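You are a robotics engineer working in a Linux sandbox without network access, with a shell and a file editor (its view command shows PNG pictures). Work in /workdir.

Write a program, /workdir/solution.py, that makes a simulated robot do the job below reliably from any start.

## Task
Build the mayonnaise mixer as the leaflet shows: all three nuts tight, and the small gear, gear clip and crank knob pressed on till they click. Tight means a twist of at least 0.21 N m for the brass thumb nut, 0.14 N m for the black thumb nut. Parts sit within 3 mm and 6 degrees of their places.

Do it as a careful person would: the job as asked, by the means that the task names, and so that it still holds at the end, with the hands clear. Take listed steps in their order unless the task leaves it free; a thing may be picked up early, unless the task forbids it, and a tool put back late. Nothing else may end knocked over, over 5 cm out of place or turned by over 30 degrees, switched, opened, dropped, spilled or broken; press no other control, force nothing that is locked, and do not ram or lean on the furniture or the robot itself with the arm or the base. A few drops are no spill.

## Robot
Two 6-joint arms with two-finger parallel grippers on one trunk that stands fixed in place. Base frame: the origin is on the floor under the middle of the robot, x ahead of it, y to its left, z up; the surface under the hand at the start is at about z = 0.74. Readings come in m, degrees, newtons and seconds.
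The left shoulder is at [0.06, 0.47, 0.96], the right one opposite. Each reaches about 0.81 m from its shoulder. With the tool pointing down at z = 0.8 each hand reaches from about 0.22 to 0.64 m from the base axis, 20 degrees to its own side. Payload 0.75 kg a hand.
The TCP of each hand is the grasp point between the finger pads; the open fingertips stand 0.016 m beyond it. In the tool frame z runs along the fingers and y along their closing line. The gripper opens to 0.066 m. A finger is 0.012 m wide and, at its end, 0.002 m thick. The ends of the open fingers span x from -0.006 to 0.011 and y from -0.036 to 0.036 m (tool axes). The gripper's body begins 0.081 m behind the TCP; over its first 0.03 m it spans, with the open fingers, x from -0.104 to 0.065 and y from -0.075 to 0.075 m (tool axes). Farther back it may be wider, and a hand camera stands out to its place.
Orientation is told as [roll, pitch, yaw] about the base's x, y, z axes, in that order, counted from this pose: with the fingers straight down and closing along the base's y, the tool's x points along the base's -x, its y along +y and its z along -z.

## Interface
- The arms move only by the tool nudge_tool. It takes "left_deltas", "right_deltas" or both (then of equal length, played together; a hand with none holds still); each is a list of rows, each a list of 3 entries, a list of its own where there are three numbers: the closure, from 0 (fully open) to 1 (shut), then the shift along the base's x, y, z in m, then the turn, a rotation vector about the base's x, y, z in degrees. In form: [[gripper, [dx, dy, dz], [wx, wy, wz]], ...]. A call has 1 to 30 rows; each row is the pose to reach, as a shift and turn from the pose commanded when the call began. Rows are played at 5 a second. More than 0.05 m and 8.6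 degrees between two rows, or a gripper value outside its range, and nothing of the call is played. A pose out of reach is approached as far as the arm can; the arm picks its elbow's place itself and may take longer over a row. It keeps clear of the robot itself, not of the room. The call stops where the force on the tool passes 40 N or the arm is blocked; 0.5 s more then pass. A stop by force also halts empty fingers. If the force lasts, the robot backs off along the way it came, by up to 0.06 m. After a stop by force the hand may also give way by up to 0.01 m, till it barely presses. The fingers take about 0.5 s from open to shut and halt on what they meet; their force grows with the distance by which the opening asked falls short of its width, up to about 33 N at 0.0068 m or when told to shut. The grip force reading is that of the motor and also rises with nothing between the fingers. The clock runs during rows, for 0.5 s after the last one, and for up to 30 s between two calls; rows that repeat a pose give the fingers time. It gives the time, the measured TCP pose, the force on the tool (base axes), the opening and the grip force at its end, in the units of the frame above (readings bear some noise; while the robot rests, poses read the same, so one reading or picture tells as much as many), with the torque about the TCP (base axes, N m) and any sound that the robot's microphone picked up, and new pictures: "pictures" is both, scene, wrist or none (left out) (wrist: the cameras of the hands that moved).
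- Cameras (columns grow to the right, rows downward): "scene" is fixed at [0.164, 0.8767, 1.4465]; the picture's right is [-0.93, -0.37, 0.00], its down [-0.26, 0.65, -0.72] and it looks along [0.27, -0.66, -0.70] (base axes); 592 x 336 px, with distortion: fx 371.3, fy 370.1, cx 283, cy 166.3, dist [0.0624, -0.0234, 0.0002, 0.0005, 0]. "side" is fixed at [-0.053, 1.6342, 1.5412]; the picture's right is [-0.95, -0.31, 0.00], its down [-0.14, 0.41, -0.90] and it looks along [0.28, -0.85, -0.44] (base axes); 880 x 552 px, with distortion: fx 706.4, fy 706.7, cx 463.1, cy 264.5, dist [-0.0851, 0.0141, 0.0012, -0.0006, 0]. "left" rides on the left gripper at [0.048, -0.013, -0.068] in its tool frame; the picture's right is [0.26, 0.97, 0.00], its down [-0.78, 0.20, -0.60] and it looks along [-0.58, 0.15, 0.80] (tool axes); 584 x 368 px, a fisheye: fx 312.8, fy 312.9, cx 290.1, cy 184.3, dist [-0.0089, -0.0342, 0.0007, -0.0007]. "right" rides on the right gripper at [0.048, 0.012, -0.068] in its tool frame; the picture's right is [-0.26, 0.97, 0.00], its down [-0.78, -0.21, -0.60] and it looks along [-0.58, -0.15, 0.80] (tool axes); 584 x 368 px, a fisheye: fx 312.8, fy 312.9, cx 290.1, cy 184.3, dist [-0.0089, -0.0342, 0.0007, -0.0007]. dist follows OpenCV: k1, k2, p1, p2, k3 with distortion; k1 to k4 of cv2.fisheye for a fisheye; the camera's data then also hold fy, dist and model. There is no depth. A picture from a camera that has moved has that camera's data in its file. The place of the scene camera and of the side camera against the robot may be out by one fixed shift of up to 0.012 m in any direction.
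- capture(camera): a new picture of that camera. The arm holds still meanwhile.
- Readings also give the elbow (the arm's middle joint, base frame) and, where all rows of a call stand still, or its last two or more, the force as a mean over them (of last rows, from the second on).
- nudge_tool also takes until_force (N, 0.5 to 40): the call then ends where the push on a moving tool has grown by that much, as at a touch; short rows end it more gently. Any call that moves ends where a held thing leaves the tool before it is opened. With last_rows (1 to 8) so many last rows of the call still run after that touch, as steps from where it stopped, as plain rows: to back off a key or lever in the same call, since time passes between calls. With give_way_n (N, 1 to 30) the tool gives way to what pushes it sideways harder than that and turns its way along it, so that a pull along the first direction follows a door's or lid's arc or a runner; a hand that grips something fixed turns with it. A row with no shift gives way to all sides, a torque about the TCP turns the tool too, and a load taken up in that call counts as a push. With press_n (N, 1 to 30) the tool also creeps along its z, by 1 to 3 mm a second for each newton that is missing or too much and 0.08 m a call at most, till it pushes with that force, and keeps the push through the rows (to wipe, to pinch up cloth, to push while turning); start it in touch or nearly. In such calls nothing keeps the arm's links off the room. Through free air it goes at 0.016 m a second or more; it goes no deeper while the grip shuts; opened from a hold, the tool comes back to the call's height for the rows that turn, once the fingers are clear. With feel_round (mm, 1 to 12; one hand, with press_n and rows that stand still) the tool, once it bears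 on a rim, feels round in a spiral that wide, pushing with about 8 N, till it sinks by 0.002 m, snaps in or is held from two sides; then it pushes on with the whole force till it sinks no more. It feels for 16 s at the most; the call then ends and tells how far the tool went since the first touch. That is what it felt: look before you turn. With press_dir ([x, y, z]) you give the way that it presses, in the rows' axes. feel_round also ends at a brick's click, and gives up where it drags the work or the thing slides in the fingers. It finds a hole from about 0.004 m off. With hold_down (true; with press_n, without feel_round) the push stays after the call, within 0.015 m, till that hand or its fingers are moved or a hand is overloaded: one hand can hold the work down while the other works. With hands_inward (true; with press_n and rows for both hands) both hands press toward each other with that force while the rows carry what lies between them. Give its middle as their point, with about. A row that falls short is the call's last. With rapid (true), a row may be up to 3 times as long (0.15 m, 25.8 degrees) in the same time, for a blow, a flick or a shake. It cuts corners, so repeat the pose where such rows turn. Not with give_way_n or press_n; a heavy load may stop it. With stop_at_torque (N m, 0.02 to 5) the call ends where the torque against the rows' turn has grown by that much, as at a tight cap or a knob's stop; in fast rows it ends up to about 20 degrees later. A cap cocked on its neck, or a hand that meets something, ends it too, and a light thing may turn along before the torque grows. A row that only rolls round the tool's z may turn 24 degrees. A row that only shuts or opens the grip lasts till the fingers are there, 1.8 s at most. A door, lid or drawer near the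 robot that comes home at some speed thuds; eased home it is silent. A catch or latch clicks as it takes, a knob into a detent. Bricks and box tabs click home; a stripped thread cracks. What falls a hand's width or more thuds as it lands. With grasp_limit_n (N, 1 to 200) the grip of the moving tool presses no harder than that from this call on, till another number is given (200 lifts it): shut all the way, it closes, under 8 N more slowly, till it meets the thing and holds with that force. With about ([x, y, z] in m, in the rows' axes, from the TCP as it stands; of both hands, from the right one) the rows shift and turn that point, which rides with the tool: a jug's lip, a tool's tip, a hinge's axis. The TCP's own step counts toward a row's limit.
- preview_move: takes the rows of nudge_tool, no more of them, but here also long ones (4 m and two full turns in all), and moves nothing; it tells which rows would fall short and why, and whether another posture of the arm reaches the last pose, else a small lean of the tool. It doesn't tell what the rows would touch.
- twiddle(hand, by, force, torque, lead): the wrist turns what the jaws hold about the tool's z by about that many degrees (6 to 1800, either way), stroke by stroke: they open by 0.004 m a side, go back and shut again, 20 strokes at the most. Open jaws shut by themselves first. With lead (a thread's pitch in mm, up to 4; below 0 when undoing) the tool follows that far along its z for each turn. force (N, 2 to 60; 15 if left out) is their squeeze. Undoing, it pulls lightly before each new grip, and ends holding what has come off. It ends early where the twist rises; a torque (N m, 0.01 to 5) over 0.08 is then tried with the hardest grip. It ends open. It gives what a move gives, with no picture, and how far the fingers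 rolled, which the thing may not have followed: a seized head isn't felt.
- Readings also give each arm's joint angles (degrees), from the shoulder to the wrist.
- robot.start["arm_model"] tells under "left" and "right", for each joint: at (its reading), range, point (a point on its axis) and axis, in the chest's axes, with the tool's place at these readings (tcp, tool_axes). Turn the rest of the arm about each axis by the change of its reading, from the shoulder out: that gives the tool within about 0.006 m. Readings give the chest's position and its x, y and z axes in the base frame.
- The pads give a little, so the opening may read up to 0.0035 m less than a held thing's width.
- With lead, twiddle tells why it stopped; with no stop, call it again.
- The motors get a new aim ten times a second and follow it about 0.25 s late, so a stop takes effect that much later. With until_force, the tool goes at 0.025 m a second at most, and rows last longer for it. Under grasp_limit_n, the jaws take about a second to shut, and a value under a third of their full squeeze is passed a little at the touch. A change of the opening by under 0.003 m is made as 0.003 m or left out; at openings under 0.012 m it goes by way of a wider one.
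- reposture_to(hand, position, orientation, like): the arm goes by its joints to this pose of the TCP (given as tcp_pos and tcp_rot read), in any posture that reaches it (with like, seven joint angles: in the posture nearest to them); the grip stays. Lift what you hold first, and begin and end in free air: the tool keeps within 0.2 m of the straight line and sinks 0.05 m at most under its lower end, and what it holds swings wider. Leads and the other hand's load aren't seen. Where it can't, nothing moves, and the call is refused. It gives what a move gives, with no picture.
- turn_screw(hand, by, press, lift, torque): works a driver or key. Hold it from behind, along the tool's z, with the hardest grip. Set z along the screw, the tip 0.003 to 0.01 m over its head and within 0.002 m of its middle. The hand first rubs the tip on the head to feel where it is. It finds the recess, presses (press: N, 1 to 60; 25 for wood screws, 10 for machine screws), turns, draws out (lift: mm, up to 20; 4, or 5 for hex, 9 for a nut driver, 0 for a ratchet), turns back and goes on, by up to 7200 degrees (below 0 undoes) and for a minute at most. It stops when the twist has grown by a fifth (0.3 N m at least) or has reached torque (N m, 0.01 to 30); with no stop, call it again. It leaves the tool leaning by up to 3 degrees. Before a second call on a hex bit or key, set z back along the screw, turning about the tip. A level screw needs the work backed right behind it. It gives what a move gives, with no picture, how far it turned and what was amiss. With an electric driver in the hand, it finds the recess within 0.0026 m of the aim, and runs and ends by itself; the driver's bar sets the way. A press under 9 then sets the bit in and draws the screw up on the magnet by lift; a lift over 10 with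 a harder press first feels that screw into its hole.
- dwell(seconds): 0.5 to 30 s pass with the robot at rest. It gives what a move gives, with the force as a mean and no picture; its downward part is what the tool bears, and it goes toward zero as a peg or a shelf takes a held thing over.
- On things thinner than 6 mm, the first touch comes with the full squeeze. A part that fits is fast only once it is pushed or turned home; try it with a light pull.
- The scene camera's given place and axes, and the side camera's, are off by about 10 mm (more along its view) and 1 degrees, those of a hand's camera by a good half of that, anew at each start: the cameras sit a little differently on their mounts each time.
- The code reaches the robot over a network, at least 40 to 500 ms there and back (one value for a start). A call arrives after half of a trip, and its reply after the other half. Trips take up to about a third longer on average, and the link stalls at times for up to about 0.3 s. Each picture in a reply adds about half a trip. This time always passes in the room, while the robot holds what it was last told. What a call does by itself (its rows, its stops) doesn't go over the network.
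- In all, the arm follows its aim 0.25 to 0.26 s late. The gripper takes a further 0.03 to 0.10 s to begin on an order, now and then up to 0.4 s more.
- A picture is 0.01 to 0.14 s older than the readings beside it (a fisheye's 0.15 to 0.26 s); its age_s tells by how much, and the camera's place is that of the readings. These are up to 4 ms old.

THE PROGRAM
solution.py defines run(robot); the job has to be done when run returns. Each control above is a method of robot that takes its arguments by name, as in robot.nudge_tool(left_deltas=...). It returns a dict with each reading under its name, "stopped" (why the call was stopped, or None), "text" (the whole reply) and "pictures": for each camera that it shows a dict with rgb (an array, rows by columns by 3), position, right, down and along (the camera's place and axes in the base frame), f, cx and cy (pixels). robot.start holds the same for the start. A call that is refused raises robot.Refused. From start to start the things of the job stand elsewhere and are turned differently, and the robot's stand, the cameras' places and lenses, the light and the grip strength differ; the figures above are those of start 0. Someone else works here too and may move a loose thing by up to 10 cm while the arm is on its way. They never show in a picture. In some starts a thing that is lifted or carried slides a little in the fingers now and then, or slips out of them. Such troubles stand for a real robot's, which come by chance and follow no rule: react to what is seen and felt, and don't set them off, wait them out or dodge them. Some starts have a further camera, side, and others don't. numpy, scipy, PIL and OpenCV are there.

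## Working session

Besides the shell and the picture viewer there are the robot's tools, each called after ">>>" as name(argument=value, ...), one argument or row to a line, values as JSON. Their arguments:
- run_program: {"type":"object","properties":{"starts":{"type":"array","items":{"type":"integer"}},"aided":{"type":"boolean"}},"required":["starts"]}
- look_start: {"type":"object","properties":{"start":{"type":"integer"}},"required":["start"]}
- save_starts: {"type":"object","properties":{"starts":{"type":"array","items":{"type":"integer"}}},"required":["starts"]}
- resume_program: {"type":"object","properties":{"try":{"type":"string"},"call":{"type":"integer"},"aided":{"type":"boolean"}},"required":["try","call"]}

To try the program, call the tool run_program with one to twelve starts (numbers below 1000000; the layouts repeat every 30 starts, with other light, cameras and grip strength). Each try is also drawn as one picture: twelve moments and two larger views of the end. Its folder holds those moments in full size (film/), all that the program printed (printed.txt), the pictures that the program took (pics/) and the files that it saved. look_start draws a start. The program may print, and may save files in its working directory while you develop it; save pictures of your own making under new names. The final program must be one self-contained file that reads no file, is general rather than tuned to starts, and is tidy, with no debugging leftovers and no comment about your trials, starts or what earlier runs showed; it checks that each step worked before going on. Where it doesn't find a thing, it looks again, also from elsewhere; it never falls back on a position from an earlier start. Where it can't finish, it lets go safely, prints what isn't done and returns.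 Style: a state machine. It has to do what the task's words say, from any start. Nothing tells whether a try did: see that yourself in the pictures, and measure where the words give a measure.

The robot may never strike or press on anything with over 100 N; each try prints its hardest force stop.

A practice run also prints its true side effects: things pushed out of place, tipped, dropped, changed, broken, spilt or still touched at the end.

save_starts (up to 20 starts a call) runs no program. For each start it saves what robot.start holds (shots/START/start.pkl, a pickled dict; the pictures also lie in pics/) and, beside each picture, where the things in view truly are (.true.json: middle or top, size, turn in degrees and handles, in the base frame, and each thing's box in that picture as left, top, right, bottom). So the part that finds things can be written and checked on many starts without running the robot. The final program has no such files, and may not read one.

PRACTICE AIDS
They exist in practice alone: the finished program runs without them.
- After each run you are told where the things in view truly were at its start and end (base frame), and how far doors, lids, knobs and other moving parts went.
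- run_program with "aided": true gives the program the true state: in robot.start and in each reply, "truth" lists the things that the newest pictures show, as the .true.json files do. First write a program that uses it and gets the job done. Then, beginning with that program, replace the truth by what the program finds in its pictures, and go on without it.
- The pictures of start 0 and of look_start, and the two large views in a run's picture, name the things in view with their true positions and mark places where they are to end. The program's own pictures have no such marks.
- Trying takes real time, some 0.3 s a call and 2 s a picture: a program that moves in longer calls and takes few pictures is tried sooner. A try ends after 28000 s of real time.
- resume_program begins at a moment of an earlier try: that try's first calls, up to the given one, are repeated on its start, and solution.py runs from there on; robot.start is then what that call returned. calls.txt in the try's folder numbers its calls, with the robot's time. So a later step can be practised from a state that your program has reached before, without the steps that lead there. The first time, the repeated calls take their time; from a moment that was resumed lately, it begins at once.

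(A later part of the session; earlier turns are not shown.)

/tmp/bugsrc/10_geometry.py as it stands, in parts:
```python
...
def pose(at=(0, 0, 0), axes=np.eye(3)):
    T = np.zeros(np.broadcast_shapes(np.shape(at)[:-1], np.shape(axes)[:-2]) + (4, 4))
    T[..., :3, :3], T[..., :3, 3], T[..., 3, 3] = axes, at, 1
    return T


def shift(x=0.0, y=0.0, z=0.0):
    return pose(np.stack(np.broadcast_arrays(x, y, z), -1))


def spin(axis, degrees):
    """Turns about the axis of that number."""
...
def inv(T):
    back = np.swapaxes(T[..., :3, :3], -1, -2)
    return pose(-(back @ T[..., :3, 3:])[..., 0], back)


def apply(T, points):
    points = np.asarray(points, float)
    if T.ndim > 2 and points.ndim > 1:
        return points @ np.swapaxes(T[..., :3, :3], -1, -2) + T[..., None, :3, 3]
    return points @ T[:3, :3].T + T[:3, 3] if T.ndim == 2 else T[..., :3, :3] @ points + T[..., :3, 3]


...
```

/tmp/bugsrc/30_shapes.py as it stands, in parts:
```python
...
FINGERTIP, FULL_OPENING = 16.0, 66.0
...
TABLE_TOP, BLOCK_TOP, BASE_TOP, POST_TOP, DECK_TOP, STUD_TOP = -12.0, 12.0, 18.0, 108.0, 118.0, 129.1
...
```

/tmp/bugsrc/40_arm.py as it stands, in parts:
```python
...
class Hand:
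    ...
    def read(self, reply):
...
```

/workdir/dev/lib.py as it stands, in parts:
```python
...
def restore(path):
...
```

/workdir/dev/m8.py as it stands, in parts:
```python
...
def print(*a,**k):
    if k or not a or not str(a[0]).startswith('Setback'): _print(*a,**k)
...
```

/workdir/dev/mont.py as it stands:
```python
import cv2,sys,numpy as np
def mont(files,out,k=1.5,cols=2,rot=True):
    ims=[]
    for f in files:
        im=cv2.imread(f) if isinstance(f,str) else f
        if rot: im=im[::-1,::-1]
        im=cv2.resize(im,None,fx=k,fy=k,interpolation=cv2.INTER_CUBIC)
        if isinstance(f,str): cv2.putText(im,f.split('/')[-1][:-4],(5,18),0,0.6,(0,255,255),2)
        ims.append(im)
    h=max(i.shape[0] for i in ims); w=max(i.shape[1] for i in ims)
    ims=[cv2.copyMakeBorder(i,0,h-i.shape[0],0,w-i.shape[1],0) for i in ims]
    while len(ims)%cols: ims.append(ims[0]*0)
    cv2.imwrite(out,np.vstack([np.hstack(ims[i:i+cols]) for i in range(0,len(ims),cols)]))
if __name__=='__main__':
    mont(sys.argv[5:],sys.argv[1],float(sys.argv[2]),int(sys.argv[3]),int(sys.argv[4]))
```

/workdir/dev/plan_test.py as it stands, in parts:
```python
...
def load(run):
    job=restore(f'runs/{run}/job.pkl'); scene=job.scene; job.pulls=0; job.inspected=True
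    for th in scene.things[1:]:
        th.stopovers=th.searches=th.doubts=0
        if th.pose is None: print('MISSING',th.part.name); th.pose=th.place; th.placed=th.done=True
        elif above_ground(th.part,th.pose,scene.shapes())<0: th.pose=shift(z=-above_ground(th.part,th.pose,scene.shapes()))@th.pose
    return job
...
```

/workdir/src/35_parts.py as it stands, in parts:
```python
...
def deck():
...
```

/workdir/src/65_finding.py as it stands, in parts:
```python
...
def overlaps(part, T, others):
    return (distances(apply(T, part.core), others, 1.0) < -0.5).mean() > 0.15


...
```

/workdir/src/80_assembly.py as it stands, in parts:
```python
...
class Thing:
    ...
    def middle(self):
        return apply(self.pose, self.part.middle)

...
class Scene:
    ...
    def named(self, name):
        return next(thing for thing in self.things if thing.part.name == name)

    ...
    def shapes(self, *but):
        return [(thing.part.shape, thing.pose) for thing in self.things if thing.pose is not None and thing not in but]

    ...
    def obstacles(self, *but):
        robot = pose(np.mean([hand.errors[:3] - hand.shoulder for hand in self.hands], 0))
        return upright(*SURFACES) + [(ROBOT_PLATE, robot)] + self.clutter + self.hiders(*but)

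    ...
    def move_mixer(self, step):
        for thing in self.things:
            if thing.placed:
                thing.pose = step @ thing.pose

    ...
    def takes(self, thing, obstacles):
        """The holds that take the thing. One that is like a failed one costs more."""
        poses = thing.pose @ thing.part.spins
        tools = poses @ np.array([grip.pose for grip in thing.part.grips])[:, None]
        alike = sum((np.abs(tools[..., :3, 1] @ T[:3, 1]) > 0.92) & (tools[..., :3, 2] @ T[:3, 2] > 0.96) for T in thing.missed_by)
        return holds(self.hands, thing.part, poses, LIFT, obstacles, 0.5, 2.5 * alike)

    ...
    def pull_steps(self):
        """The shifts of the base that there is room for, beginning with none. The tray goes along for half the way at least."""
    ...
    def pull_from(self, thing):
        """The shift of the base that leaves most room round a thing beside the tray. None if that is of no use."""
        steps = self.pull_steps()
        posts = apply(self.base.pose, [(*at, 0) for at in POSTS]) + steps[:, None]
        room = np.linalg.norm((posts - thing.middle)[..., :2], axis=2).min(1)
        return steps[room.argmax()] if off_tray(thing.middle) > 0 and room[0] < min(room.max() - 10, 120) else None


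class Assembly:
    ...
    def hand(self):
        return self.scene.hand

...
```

```bash
cd /workdir; ls runs/038_start205 runs/038_start205/pics | head -12; head -5 runs/038_start205/calls.txt | cut -c1-250; ls runs/038_start205/pics | wc -l; cat dev/pics.py; grep -h "claim small\|spot small\|leaflet" runs/037_start389/log.txt | cut -c1-140; grep -h "STATE" runs/037_start389/log.txt | grep -n "deck\|small" | cut -c1-100 | head -30; grep -n "def needle" -A8 src/35_parts.py; grep -n "def small_gear" -A14 src/35_parts.py; grep -n "def dripper" -A14 src/35_parts.py; grep -n "LEAFLET" src/3*.py
```

```text
runs/038_start205:
calls.txt
film
film.png
pics
printed.txt
solution.py

runs/038_start205/pics:
000_left.json
000_left.png
000_right.json
1 3.2 s nudge_tool
2 5.5 s nudge_tool
3 12.7 s nudge_tool
4 17.6 s nudge_tool
5 20.2 s nudge_tool
942
import sys,glob,cv2
sys.path.insert(0,'/workdir/dev'); from mont import mont
ims=[]
for n in sys.argv[2:]:
    f=(glob.glob(f'/workdir/runs/{sys.argv[1]}/my/{int(n):03d}_*t.png') or glob.glob(f'/workdir/runs/{sys.argv[1]}/pics/{int(n):03d}_*t.png'))[0]; im=cv2.imread(f); cv2.putText(im,str(n),(5,20),0,.7,(0,255,255),2); ims.append(im)
mont(ims,'/workdir/v/a.png',1,3,0)
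[44 136s cpu10] leaflet 0.81 [208.47   3.03 -10.62] 3.31
[44 136s cpu105] claim small gear 0.7 [150.02 -42.79  -4.39] True
[235 620s cpu169] spot small gear 0.75 459 [-0.2   0.31 -1.3 ] 0.54 -1.44
29:[116 346s cpu138] STATE look_at_part deck
30:[118 353s cpu144] STATE plan_move deck
31:[118 353s cpu144] STATE take_part deck
32:[125 373s cpu145] STATE carry_part deck
33:[127 378s cpu146] STATE fit_part deck
34:[129 381s cpu146] STATE seat_part deck
35:[134 388s cpu146] STATE check_part deck
36:[136 392s cpu146] STATE choose_part deck
79:[233 612s cpu168] STATE look_at_part small gear
80:[235 620s cpu169] STATE plan_move small gear
81:[235 620s cpu170] STATE take_part small gear
82:[242 634s cpu170] STATE carry_part small gear
83:[244 640s cpu170] STATE fit_part small gear
84:[248 645s cpu170] STATE press_part small gear
85:[258 660s cpu171] STATE check_part small gear
86:[260 666s cpu171] STATE choose_part small gear
163:def needle():
164-    s = Shape(1).rod(2.2, 1, 46.5, weight=0.35).rod(7.8, 46.5, 58.1).circle(7.8, 46.5).circle(7.8, 58.1, weight=0.7)
165-    s.circle(5.9, 60.1, weight=0.7).tube(5.9, 57, 60.1).circle(1.5, 0, weight=9).circle(2.2, 0.8, weight=9).tube(1.5, 0, 1)
166-    by_shaft = [grip for z in (15, 26, 37) for grip in grips((0, 0, z), 4.4, leans=(0, 140), cost=5.0, depths=(0.09 * z + 1,), slacks=(10,))]
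167-    by_head = ill_seen(grips((0, 0, 53), 15.6, leans=(0, 140), depths=(6, 4, 2)), -180, -55, 1.5)
168-    return Part('needle', s, by_head + by_shaft, GREY, tilts=(0, 70, 83, 96, 109, 180), rests=(83, 120))
169-
170-
171-def leaflet():
115:def small_gear():
116-    s = Shape(1).teeth(10, 9.6, 15, 10, 2.2, 0.6).rod(8.4, 10, 20.2).circle(8.4, 20.2)
117-    by_hub = grips((0, 0, 17.5), 16.8, (0, 18), (0, 44), depths=(6,), slacks=(16, 8), floor=11.3)
118-    by_teeth = grips((0, 0, 7.5), 28.8, leans=(0, 36), cost=0.5, depths=(6,), floor=1.3)
119-    from_aside = grips((0, 0, 5), 28.8, leans=(44, 180), cost=3.0, depths=(7, 3)) + grips((0, 0, 19), 16.8, leans=(52, 100), cost=7.0, depths=(4,))
120-    return Part('small gear', s, by_hub + by_teeth + from_aside + endwise(20.2, 4), GREY, 36, (0, 20, 39), (90, 123, 180), (0, TIPPED, 90, 123))
121-
122-
123-def middle_gear():
124-    s = Shape(1.3).teeth(16, 17, 22.3, 9.7, 2.1, 0.56).circle(4.35, 9.7, weight=2)
125-    from_above = grips((0, 0, 7.5), 44, (0, 11.25), depths=(6,), floor=1.3)
126-    from_aside = grips((0, 0, 9.5), 44, leans=(52, 84), cost=3.0, depths=(6,), floor=1.3)
127-    return Part('middle gear', s, from_above + from_aside, (-0.45, 0.48), 22.5, (0, 10, 21, 33))
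128-
129-
155:def dripper(name, tint):
156-    s = Shape(1.3).rod(14.9, 11.1, 53.6).circle(14.9, 53.6).circle(11.5, 53.6).circle(14.9, 11.1).rod(4.9, 0, 11.1).circle(4.9, 0)
157-    by_cup = grips((0, 0, 42), 29.8, leans=(0, 140), depths=(11, 7, 3.5)) + grips((0, 0, 26), 29.8, leans=(0, 124), cost=0.3, depths=(9,))
158-    by_ends = [grip for z in (14, 51) for grip in grips((0, 0, z), 29.8, leans=(52, 140), cost=4.0, depths=(4,), slacks=(7,))]
159-    by_nozzle = grips((0, 0, 1.5), 9.8, leans=(84, 148), cost=6.0, depths=(5,), slacks=(8,), ceiling=10.5)
160-    return Part(name, s, ill_seen(by_cup, 15, 55, 2.5) + by_ends + by_nozzle, tint, tilts=(0, 90), tumbles=(70, 110, 180), rests=(0, 90))
161-
162-
163-def needle():
164-    s = Shape(1).rod(2.2, 1, 46.5, weight=0.35).rod(7.8, 46.5, 58.1).circle(7.8, 46.5).circle(7.8, 58.1, weight=0.7)
165-    s.circle(5.9, 60.1, weight=0.7).tube(5.9, 57, 60.1).circle(1.5, 0, weight=9).circle(2.2, 0.8, weight=9).tube(1.5, 0, 1)
166-    by_shaft = [grip for z in (15, 26, 37) for grip in grips((0, 0, z), 4.4, leans=(0, 140), cost=5.0, depths=(0.09 * z + 1,), slacks=(10,))]
167-    by_head = ill_seen(grips((0, 0, 53), 15.6, leans=(0, 140), depths=(6, 4, 2)), -180, -55, 1.5)
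168-    return Part('needle', s, by_head + by_shaft, GREY, tilts=(0, 70, 83, 96, 109, 180), rests=(83, 120))
169-
src/30_shapes.py:79:ROOM_FOR_LEAFLET = Shape().hull([(x, y, z) for x, z in ((190, -12), (270, 270), (400, 270), (400, -12)) for y in (-330, 330)])
src/35_parts.py:192:LEAFLET = leaflet()
```

View /workdir/runs/038_start209/film.png

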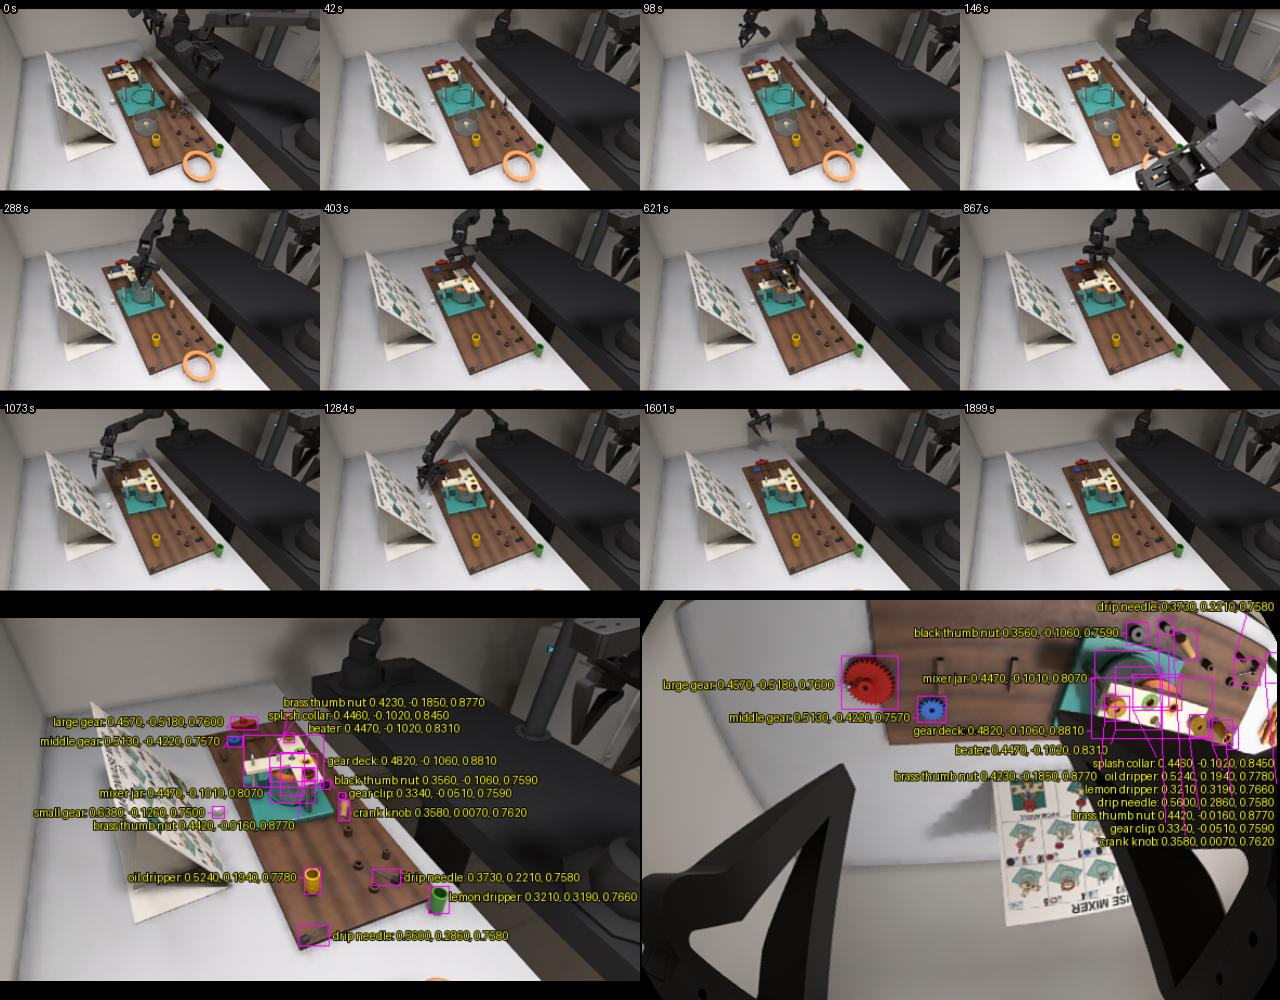

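```bash
cd /workdir; export OMP_NUM_THREADS=1 OPENBLAS_NUM_THREADS=1; sed -n 171,180p src/35_parts.py; cat src/40_arm.py | head -120; cat > /tmp/chk.py <<'E'
exec(open('/workdir/dev/lib.py').read())
job,state=restore('runs/037_start389/ck/235.pkl'); sc=job.scene; th=sc.named('small gear'); print(state,th.middle)
T0=th.pose.copy()
def best(obs):
    h=min(sc.takes(th,obs),key=lambda h:h.cost); return f'{h.cost:.1f} {h.hand.name} {h.grip.lean}' if np.isfinite(h.cost) else '-'
th.pose=pose(np.array([173,-24,th.middle[2]])-th.middle)@T0
placed=[t for t in sc.things if t.placed]
print('all',best(sc.obstacles()))
cl=sc.clutter; sc.clutter=[]; print('no leaflet',best(sc.obstacles())); print('neither',best(sc.obstacles(*placed))); sc.clutter=cl
print('no mixer',best(sc.obstacles(*placed)))
print('no deck',best(sc.obstacles(*placed[4:])))
print('pull',sc.pull_from(th), len(sc.pull_steps()))
for d in ((-18,0),(-38,0),(-27,27),(0,38),(0,-38),(-27,-27)):
    sc.move_mixer(shift(*d)); print(d,best(sc.obstacles())); sc.move_mixer(shift(*(-np.array(d))))
for x in (140,150,160,170,180,190):
    row=[]
    for y in range(-200,201,40):
        th.pose=T0; th.pose=pose(np.array([x,y,th.middle[2]])-th.middle)@T0; row.append(best(sc.obstacles()).split()[0].rjust(5))
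    print(x,*row)
E
python3 /tmp/chk.py
```

```text
def leaflet():
    """The leaflet on its easel, with the lines that are printed on it."""
    def at(y, up):
        return up * 0.5, y, up * 0.866
    s = Shape(5).hull([at(y, up) for y in (211, -211) for up in (0, 305)] + [(170, 211, 0), (170, -211, 0)])
    for y, low, high, weight in ((211, 3, 305, 0.5), (-211, 3, 305, 0.5), (120, 12, 276, 0.5), (39, 12, 276, 0.5),
                                 (-108, 17, 78, 4), (-177, 17, 78, 4)):
        s.line(at(y, low), at(y, high), weight=weight)
    for up, left, right, weight in ((3, 211, -211, 1), (100, 201, -201, 0.5), (17, -108, -177, 4), (78, -108, -177, 4)):
        s.line(at(left, up), at(right, up), weight=weight)
# ----------------------------------------------------------------------------
# The arms: kinematics, their errors as the pictures show them, and moves that allow for the joints' friction.
# ----------------------------------------------------------------------------
SIDE = {'left': 1, 'right': -1}
TABLE_HEIGHT = 740.0
EASY_REACH, HARD_REACH = 648.0, 705.0    # from a shoulder, as seen from above
UPPER_ARM, FOREARM, HAND, CRANK = np.hypot(300, 60), 300.0, 200.0, np.degrees(np.arctan2(60, 300))
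FLANGE = spin(1, 90)
LOWEST, HIGHEST = np.array([-120, -80, 27, -165, 14, -170]), np.array([120, 66, 160, 165, 122, 170])
PLAY = np.array([0.29, 0.07, 0.18, 0.12, 0.13, 0.25])    # how far a joint trails its command,
DRAG = np.array([0, 0.08, 0.057, 0, 0, 0])    # and how much further for the weight that it bears
SAG = np.array([0, 0.145, 0.096, 0.3, 0.3, 0])
STIFFNESS = np.array([1.6, 5.3, 4.3, 1.5, 1.6, 0.54])    # N m for each degree


def joint_frames(q):
    """The frames after each of the six joints, and the tool's, from the shoulder."""
    frames = [spin(2, q[..., 0])]
    frames.append(frames[-1] @ spin(1, q[..., 1] + CRANK))
    frames.append(frames[-1] @ shift(z=UPPER_ARM) @ spin(1, q[..., 2] - CRANK - 90))
    frames.append(frames[-1] @ shift(x=FOREARM) @ spin(0, q[..., 3]))
    frames.append(frames[-1] @ spin(1, q[..., 4]))
    frames.append(frames[-1] @ spin(0, q[..., 5]))
    return frames + [frames[-1] @ shift(x=HAND) @ FLANGE]


def joints_for(T):
    """The joint angles for tool poses told from the shoulder. Out of reach, the elbow comes out straight."""
    way = apply(T, -HAND * Z)
    far = np.clip(np.linalg.norm(way, axis=-1), 50, UPPER_ARM + FOREARM - 1e-6)
    bend = 180 - np.degrees(np.arccos((UPPER_ARM ** 2 + FOREARM ** 2 - far ** 2) / (2 * UPPER_ARM * FOREARM)))
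    lift = np.degrees(np.arccos((UPPER_ARM ** 2 + far ** 2 - FOREARM ** 2) / (2 * UPPER_ARM * far)))
    arm = [heading(way), angle(way, Z) - lift - CRANK, bend + CRANK]
    M = inv(spin(2, arm[0]) @ spin(1, arm[1] + arm[2] - 90)) @ T @ inv(FLANGE)
    wrist = [np.arctan2(M[..., 1, 0], -M[..., 2, 0]), np.arccos(np.clip(M[..., 0, 0], -1, 1)), np.arctan2(M[..., 0, 1], M[..., 0, 2])]
    return np.stack(arm + [np.degrees(a) for a in wrist], -1)


def jacobian(q, point=(0, 0, 0)):
    """For a degree of each joint: the shift of a point that rides with the tool, and the turn."""
    frames = np.array(joint_frames(q))
    axes = frames[np.arange(6), :3, (2, 1, 1, 0, 1, 0)]
    return np.column_stack([np.radians(np.cross(axes, apply(frames[6], point) - frames[:6, :3, 3])), axes]).T


def command_for(q, side):
    """The command that brings the joints to q from that side."""
    lever = jacobian(q, (0, 0, -160))[2]
    return q + SAG * lever + side * (PLAY + DRAG * np.abs(lever))


class Hand:
    def __init__(self, robot, name):
        self.robot, self.name = robot, name
        self.shoulder = 1000 * (np.array(robot.start['chest position']) + robot.start['arm_model'][name]['point'][1])
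        self.clicks = 0    # how many have been heard
        self.read(robot.start)
        self.told_mount = inv(pose(self.shoulder) @ joint_frames(self.reading)[-1]) @ View(robot.start['pictures'][name]).pose
        self.expect(np.array([EASY_REACH, 0, TABLE_HEIGHT]))    # till the mixer is found, only the height counts
        self.side = np.zeros(6)    # the way that each joint last went
        self.lead = command_for(self.joints, self.side) - self.joints    # how far its command is ahead of it
        self.closure = 0.0
        self.load = None    # the shape in the fingers, and its pose in the tool frame
        self.cast = np.zeros(2)

    def expect(self, origin):
        """Begins with the mixer's rough place in the robot's frame. The errors are the shoulder's place, the joints'
        offsets, and the shift and turn of the camera on its mount."""
        self.expected = np.r_[self.shoulder - origin, np.zeros(12)]
        self.doubt = np.array([25, 25, 15, 2, 2, 2, 3, 3, 3, 5, 5, 5, 0.5, 0.5, 0.5])
        self.errors = self.expected.copy()
        self.sightings = []

    def read(self, reply):
        self.reply = reply
        axes = Rotation.from_euler('xyz', reply[self.name + '_tcp_rot'], degrees=True).as_matrix() @ np.diag([-1, 1, -1])
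        T = pose(1000 * np.array(reply[self.name + '_tcp_pos']) - self.shoulder, axes)
        sign = -SIDE[self.name]
        q = np.delete(reply[self.name + '_joint angles'], 2) * (sign, 1, 1, sign, 1, sign)
        J = jacobian(q)
        self.reading = q + np.linalg.solve(J.T @ J + np.eye(6), J.T @ twist(T, joint_frames(q)[-1]))
        self.opening, self.squeeze = 1000 * reply[self.name + '_opening'], reply[self.name + '_grasp_force']
        self.clicks += any(word in str(reply.get('heard')) for word in ('snap', 'click'))

    @property
    def joints(self):
        return self.reading + self.errors[3:9]

    @property
    def mount(self):
        return pose(self.errors[9:12]) @ turn(self.errors[12:], self.told_mount[:3, 3]) @ self.told_mount

    @property
    def tool(self):
        return self.tool_at(self.joints)

    def tool_at(self, q):
        return pose(self.errors[:3]) @ joint_frames(q)[-1]

    def joints_for(self, T):
        return joints_for(pose(-self.errors[:3]) @ T)

    def margin(self, q):
        """How many degrees the joints have to spare; below zero where the arm can't take that posture."""
        q = q - self.errors[3:9] * (1, 1, 0, 1, 1, 1)
        spare = np.minimum(q - LOWEST, HIGHEST - q)
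        spare[..., 2] -= max(self.errors[5], 0)
        return spare.min(-1)

    def learn(self):
        """Finds the errors that best explain where the camera was seen to be."""
        trust = np.ones(len(self.sightings))
        for _ in range(4):
            normal = np.diag(self.doubt ** -2.0)
            pull = normal @ (self.expected - self.errors)
            for k, (reading, camera, spread) in enumerate(self.sightings):
                q, mount = reading + self.errors[3:9], self.mount
                tool = self.tool_at(q)
                J = np.column_stack([np.eye(6, 3), jacobian(q, mount[:3, 3]), np.kron(np.eye(2), tool[:3, :3])])
                miss, weight = twist(camera, tool @ mount), np.linalg.inv(spread)
take_part [149.83 -42.48  -4.39]
all -
no leaflet -
neither 2.1 right -36
no mixer 2.1 right -36
no deck 2.7 right -36
pull [-25.9    2.27   0.  ] 468
(-18, 0) -
(-38, 0) 2.7 right -44
(-27, 27) 2.7 right -36
(0, 38) 2.3 right -36
(0, -38) -
(-27, -27) -
140   1.9   2.0   2.0     -     -     -     -     -     -     -   2.4
150   1.4   1.5   1.6   2.0   2.8     -     -     -   3.9   2.6   2.4
160   1.5   1.6   1.6   1.8   2.3     -     -     -     -   2.7   2.7
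170   1.5   1.6   1.7   1.9   2.4     -     -     -     -   3.0   2.5
180   1.6   1.7   1.8   2.0   2.7     -     -     -     -   3.8   2.8
190   1.6   1.7   1.8   2.1   3.5     -     -     -     -     -   3.7
```

```bash
cd /workdir; cat runs/038_start205/pics/$(ls runs/038_start205/pics | grep json | sed -n 200p); python3 - <<'E'
import json,glob,numpy as np
O=np.array([465,-2,752])
for f in sorted(glob.glob('/workdir/runs/038_start205/pics/*t.json'),key=lambda f:int(f.split('/')[-1].split('_')[0])):
    n=int(f.split('/')[-1].split('_')[0])
    if 660<n<800:
        d=json.load(open(f)); p=np.array(d['position'])*1000-O; print(n,f[-9:-5][0],*p.round().astype(int),end=' | ')
E
```

```text
{"position": [0.2625, -0.0069, 0.8443], "right": [0.5629, 0.8216, -0.0912], "down": [0.4026, -0.1761, 0.8983], "along": [0.7218, -0.5423, -0.43], "f": 312.8, "cx": 290.1, "cy": 184.3, "fy": 312.9, "dist": [-0.0089, -0.0342, 0.0007, -0.0007], "model": "fisheye", "age_s": 0.19}662 l -82 60 222 | 670 l -105 64 267 | 671 l 15 95 265 | 672 l 12 351 150 | 674 l -20 457 146 | 675 l -45 482 121 | 679 l -52 460 113 | 681 l -75 30 213 | 692 l -75 51 267 | 693 l 46 12 266 | 694 l -31 372 113 | 695 l -135 345 112 | 696 l -118 396 115 | 702 l -116 399 102 | 704 l 23 311 103 | 710 l -16 269 122 | 711 l 95 298 123 | 714 l -9 302 132 | 720 l 8 325 132 | 722 l -114 34 249 | 732 l -119 17 295 | 733 l 12 95 294 | 734 l -90 358 124 | 735 l -197 325 122 | 736 l -240 344 102 | 741 l -223 350 95 | 744 l -51 -13 314 | 745 l -34 -21 320 | 760 l -22 -25 317 | 761 l -25 -28 310 | 762 l -29 -24 312 | 773 l 8 34 307 | 774 l -83 -55 308 | 775 l -57 121 254 | 776 l 16 162 221 | 777 l -33 63 266 | 778 l -125 -31 270 | 779 l -134 -21 276 | 780 l 27 71 269 | 781 l -53 124 259 | 782 l 16 162 221 | 783 l -34 62 266 |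 784 l -121 -30 268 | 787 i -99 47 235 | 788 i 38 -22 273 | 789 i 61 -64 234 | 790 i -93 -65 234 | 791 i -40 -22 330 | 792 i 79 -110 302 | 793 i -101 67 291 | 794 i 81 -119 267 | 795 i -72 -79 242 | 796 i -72 -77 240 | 797 i 151 -128 247 | 798 i 64 -105 264 | 799 i 148 -123 243 | 
```

```bash
cd /workdir; python3 dev/pics.py 038_start205 736 741 744 745 760 761 762 773 774
```

```text
(no output)
```

View /workdir/v/a.png

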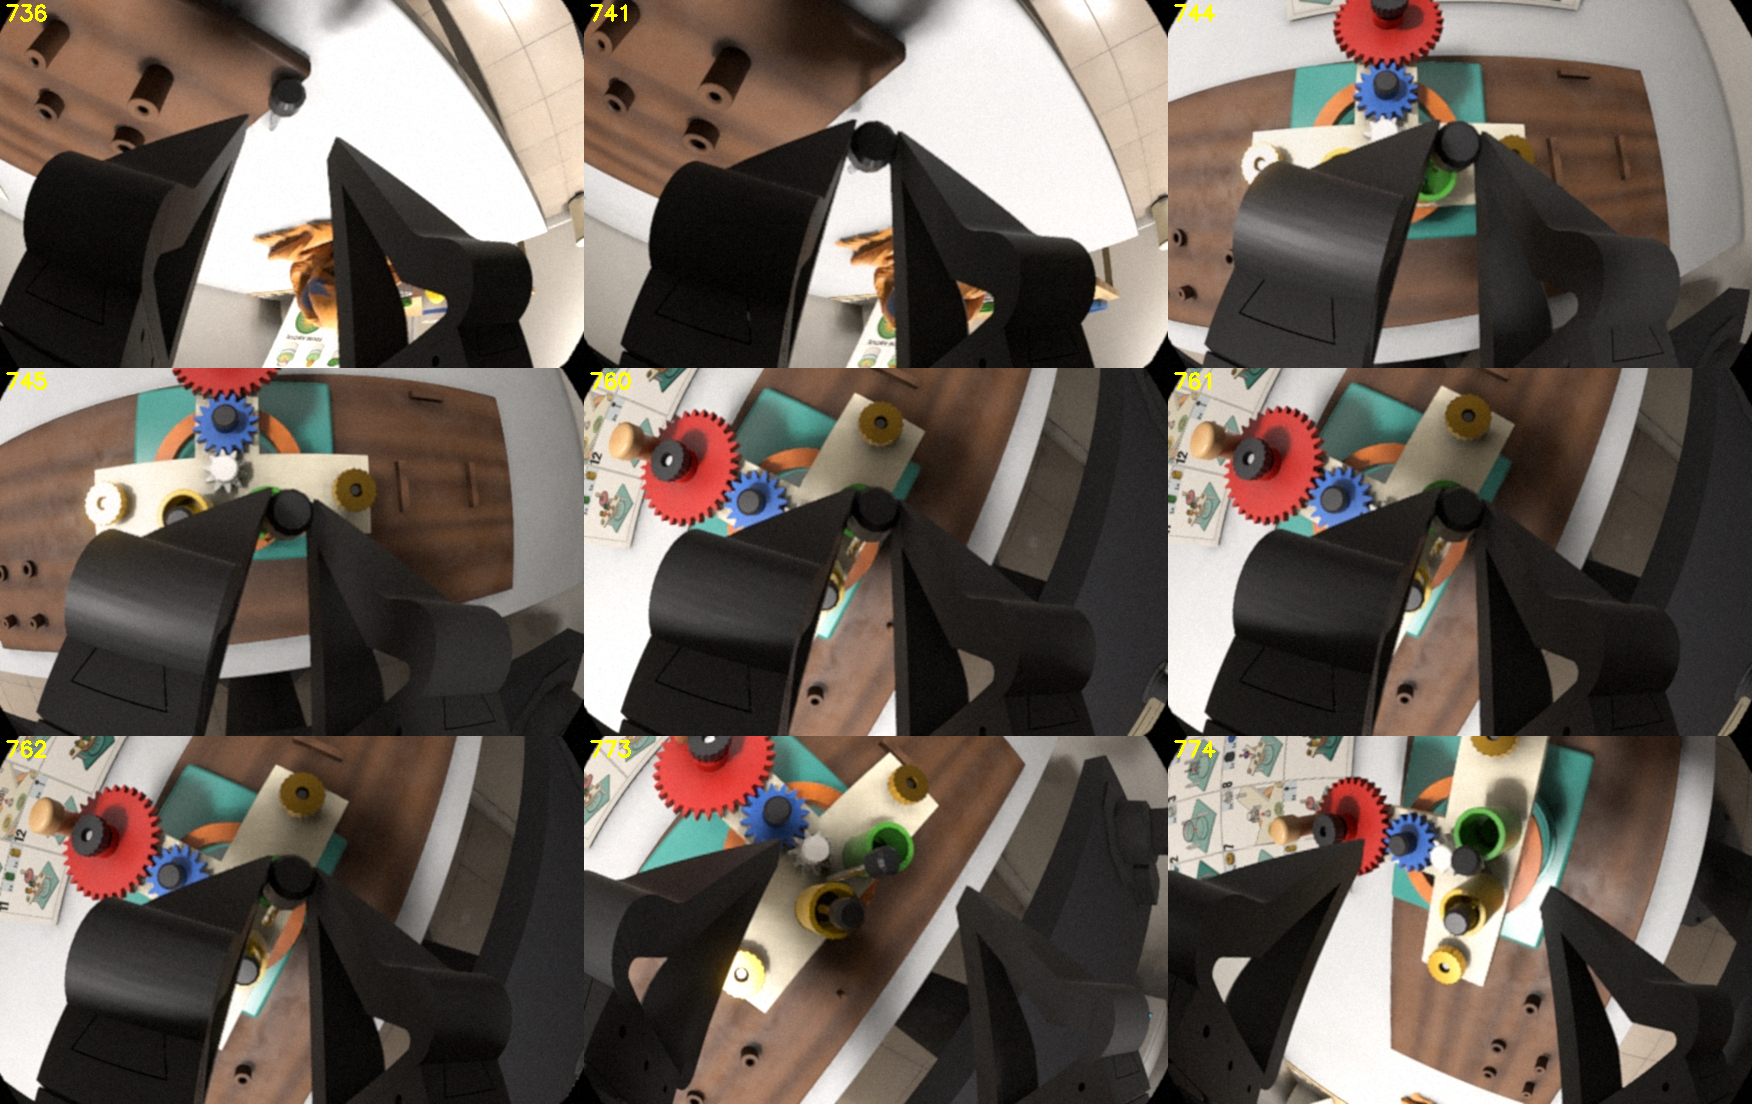

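```bash
cd /workdir; export OMP_NUM_THREADS=1 OPENBLAS_NUM_THREADS=1; cat > /tmp/chk.py <<'E'
exec(open('/workdir/dev/lib.py').read())
rows=[]
for f in sorted(glob.glob('runs/0[23]*/log.txt')):
    run=f.split('/')[1]
    if int(run[:3])<26: continue
    L=open(f).read().split('\n')
    for i,l in enumerate(L):
        if 'STATE take_part needle' in l:
            n=int(l[1:].split()[0]); seg=[]
            for m in L[i+1:]:
                if 'STATE choose_part' in m or 'STATE check_part' in m: break
                seg.append(m)
            if not any('STATE fit_part' in m for m in seg): continue
            try: job,state=restore(f'runs/{run}/ck/{n}.pkl')
            except Exception as e: continue
            g=job.grip; depth=FINGERTIP-apply(inv(g.pose),g.touch)[2]
            sw=[float(m.split('[')[-1].strip(']').split()[4]) for m in seg if 'in hand' in m]
            ent=sum('entering' in m for m in seg)
            rows.append((g.lean,round(depth),g.touch[2],ent,sum('not go' in m for m in seg),np.round(sw).astype(int).tolist(),run[2:3]+'_'+run[9:]))
for lean in sorted({r[0] for r in rows}):
    R=[r for r in rows if r[0]==lean]
    print(lean,len(R),'depths',sorted({r[1] for r in R}),'spirals',round(np.mean([r[3]-1 for r in R]),1),'bad',[(r[1],r[2],r[4],r[5],r[6]) for r in R if r[4] or max(map(abs,r[5]))>7])
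job,state=restore(sorted(glob.glob('runs/037_start385/ck/*.pkl'),key=lambda f:int(os.path.basename(f)[:-4]))[-1]); sc=job.scene; th=sc.things[-1]; th.placed=False
for way in (-60,-90,-120):
  for tilt in (8,15,20):
    th.pose=sc.deck.pose@shift(-24.7,-4.7,147-POST_TOP)@spin(2,way)@spin(1,tilt)@shift(z=-30)
    h=min(sc.takes(th,sc.obstacles()),key=lambda h:h.cost); print(way,tilt,round(h.cost,1),h.hand.name,h.grip.lean,h.grip.touch, overlaps(th.part,th.pose,sc.shapes(th)))
E
python3 /tmp/chk.py; python3 dev/pics.py 038_start205 787 788 789 790 791 792 793 794 795 796 797 798
```

```text
-92 1 depths [2] spirals 1.0 bad []
-76 1 depths [2] spirals 0.0 bad [(2, np.float64(53.0), 0, [-30, 22], '6_74')]
-68 1 depths [2] spirals 0.0 bad []
-60 2 depths [2] spirals 0.5 bad []
-52 29 depths [2] spirals 0.7 bad [(2, np.float64(53.0), 0, [-26, 13], '6_66')]
-44 50 depths [2] spirals 0.6 bad []
-36 7 depths [2] spirals 0.6 bad []
-28 1 depths [2] spirals 1.0 bad []
-20 2 depths [2, 4] spirals 0.0 bad []
-10 2 depths [4] spirals 0.5 bad []
0 1 depths [6] spirals 0.0 bad []
36 5 depths [2] spirals 0.8 bad []
44 7 depths [2] spirals 1.1 bad [(2, np.float64(53.0), 1, [-3, 15, 1, -1, 0], '7_371')]
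52 4 depths [2] spirals 0.5 bad []
60 4 depths [2] spirals 0.8 bad []
68 9 depths [2] spirals 0.7 bad []
76 7 depths [2, 4] spirals 0.9 bad []
84 5 depths [2, 4, 6] spirals 1.4 bad []
92 4 depths [2] spirals 1.0 bad []
-60 8 1.4 right -20 [ 0.  0. 53.] False
-60 15 1.5 right -20 [ 0.  0. 53.] False
-60 20 1.5 right -20 [ 0.  0. 53.] False
-90 8 1.4 left -36 [ 0.  0. 53.] False
-90 15 1.6 left -44 [ 0.  0. 53.] False
-90 20 1.7 right -10 [ 0.  0. 53.] False
-120 8 1.3 right -20 [ 0.  0. 53.] False
-120 15 1.3 right -10 [ 0.  0. 53.] False
-120 20 1.3 right 0 [ 0.  0. 53.] False
```

```bash
cd /workdir; sed -n '/^class View/,/def project/p' src/20_vision.py; sed -n '/    def view(/,/^$/p' src/40_arm.py; grep -n "def getview" -A12 dev/lib.py | head -30; grep -n "^def " dev/lib.py
```

```text
class View:
    """A picture with its lens and the camera's pose."""

    def __init__(self, picture):
        self.rgb = picture['rgb']
        self.height, self.width = self.rgb.shape[:2]
        self.focal = np.array([picture['f'], picture.get('fy', picture['f'])])
        self.centre = np.array([picture['cx'], picture['cy']])
        self.dist = np.array(picture.get('dist', np.zeros(5)), float)
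        self.fisheye = picture.get('model') == 'fisheye'
        axes = np.column_stack([picture['right'], picture['down'], picture['along']])
        self.pose = pose(np.array(picture['position']) * 1000, Rotation.from_matrix(axes).as_matrix())
        self.smooth = cv2.GaussianBlur(self.rgb.astype(np.float32), (0, 0), 0.6)
        self.hand = None
        self.blockers = []
        self.cast = np.zeros(2)    # the tint that white has in it
        self.maps = None

    def reduced(self, factor):
        """The same view with fewer pixels."""
        view = copy(self)
        view.smooth = cv2.resize(self.smooth, None, fx=factor, fy=factor, interpolation=cv2.INTER_AREA)
        view.height, view.width = view.smooth.shape[:2]
        view.focal, view.centre, view.maps = self.focal * factor, (self.centre + 0.5) * factor - 0.5, None
        return view

    def project(self, points):
    def view(self):
        """The hand camera's picture where the hand is, with the camera's true pose."""
        if self.name not in self.reply.get('pictures', ()):
            self.reply = {**self.reply, 'pictures': self.robot.capture(camera=self.name)['pictures']}
        view = View(self.reply['pictures'][self.name])
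        view.hand, view.pose, view.cast = self, self.tool @ self.mount, self.cast
        view.blockers = [(finger_shape(self.opening), inv(self.mount))]
        if self.load:
            view.blockers.append((self.load[0], inv(self.mount) @ self.load[1]))
        return view

10:def getview(run,d):
11-    p=dict(d['lens']); fs=glob.glob(f"/workdir/runs/{run}/my/{d['n']:03d}_{d['cam']}.png"); p['rgb']=cv2.imread(fs[0])[:,:,::-1].copy()
12-    v=View(p); v.pose=d['pose']; v.blockers=[(finger_shape(d['opening']),inv(d['mount']))]; v.d=d; v.cast=d.get('cast',v.cast); v.n=d['n']; v.run=run
13-    return v
14:def getviews(run,f=lambda d:True):
15-    ds={(d['n'],d['cam']):d for d in loadlog(run)['views']}
16-    return [getview(run,d) for d in ds.values() if f(d)]
17-def ortho(v,x0,x1,y0,y1,z,k=4,T=None):
18-    xs=np.arange(x1,x0,-1/k); ys=np.arange(y1,y0,-1/k)
19-    P=np.stack(np.broadcast_arrays(xs[:,None],ys[None,:],z),-1).astype(float)
20-    if T is not None: P=apply(T,P)
21-    uv=v.project(P).astype(np.float32)
22-    im=cv2.remap(np.ascontiguousarray(v.rgb[:,:,::-1]),uv[...,0],uv[...,1],cv2.INTER_CUBIC)
23-    st=20 if x1-x0>100 else 10
24-    for x in np.arange(np.ceil(x0/st)*st,x1,st):
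25-        r=int((x1-x)*k); cv2.line(im,(0,r),(12,r),(0,255,255)); cv2.putText(im,f'{x:.0f}',(14,r+4),0,0.4,(0,255,255),1)
26-        for y in np.arange(np.ceil(y0/st)*st,y1,st): cv2.circle(im,(int((y1-y)*k),r),1,(255,0,255),-1)
4:def note(*a): print(*[round(float(x),2) if isinstance(x,(float,np.floating)) else x for x in a]) if VERBOSE else None
9:def loadlog(run): return pickle.load(open(f'/workdir/runs/{run}/log.pkl','rb'))
10:def getview(run,d):
14:def getviews(run,f=lambda d:True):
17:def ortho(v,x0,x1,y0,y1,z,k=4,T=None):
30:def draw(v,items,k=3,crop=None,others=(),rot=False,gain=1,label=None):
43:def virtual(v,T,half,px=300,items=(),gain=1,label=None,up=None,ticks=False):
64:def show(ims,cols=3,out='/workdir/v/a.png'): mont(ims,out,1,cols,0)
65:def bundle(obs,poses,doubt,make,par,sig,widths=(8,5,3,2,2,2),centres=None,verbose=True):
105:def shot(s): return pickle.load(open(f'/workdir/shots/{s}/start.pkl','rb'))
106:def shot_truth(s):
108:def true_origin(s):
115:def plot(rows,names,scale,out='/workdir/v/a.png',W=1700,H=140):
125:def ck(run,state,name,k=0):
129:def restore(path):
138:def ck_before(run,n):
140:def lines(run,word): return [(int(l[1:].split()[0]),l.strip()) for l in open(f'/workdir/runs/{run}/log.txt') if word in l and l[0]=='[']
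```

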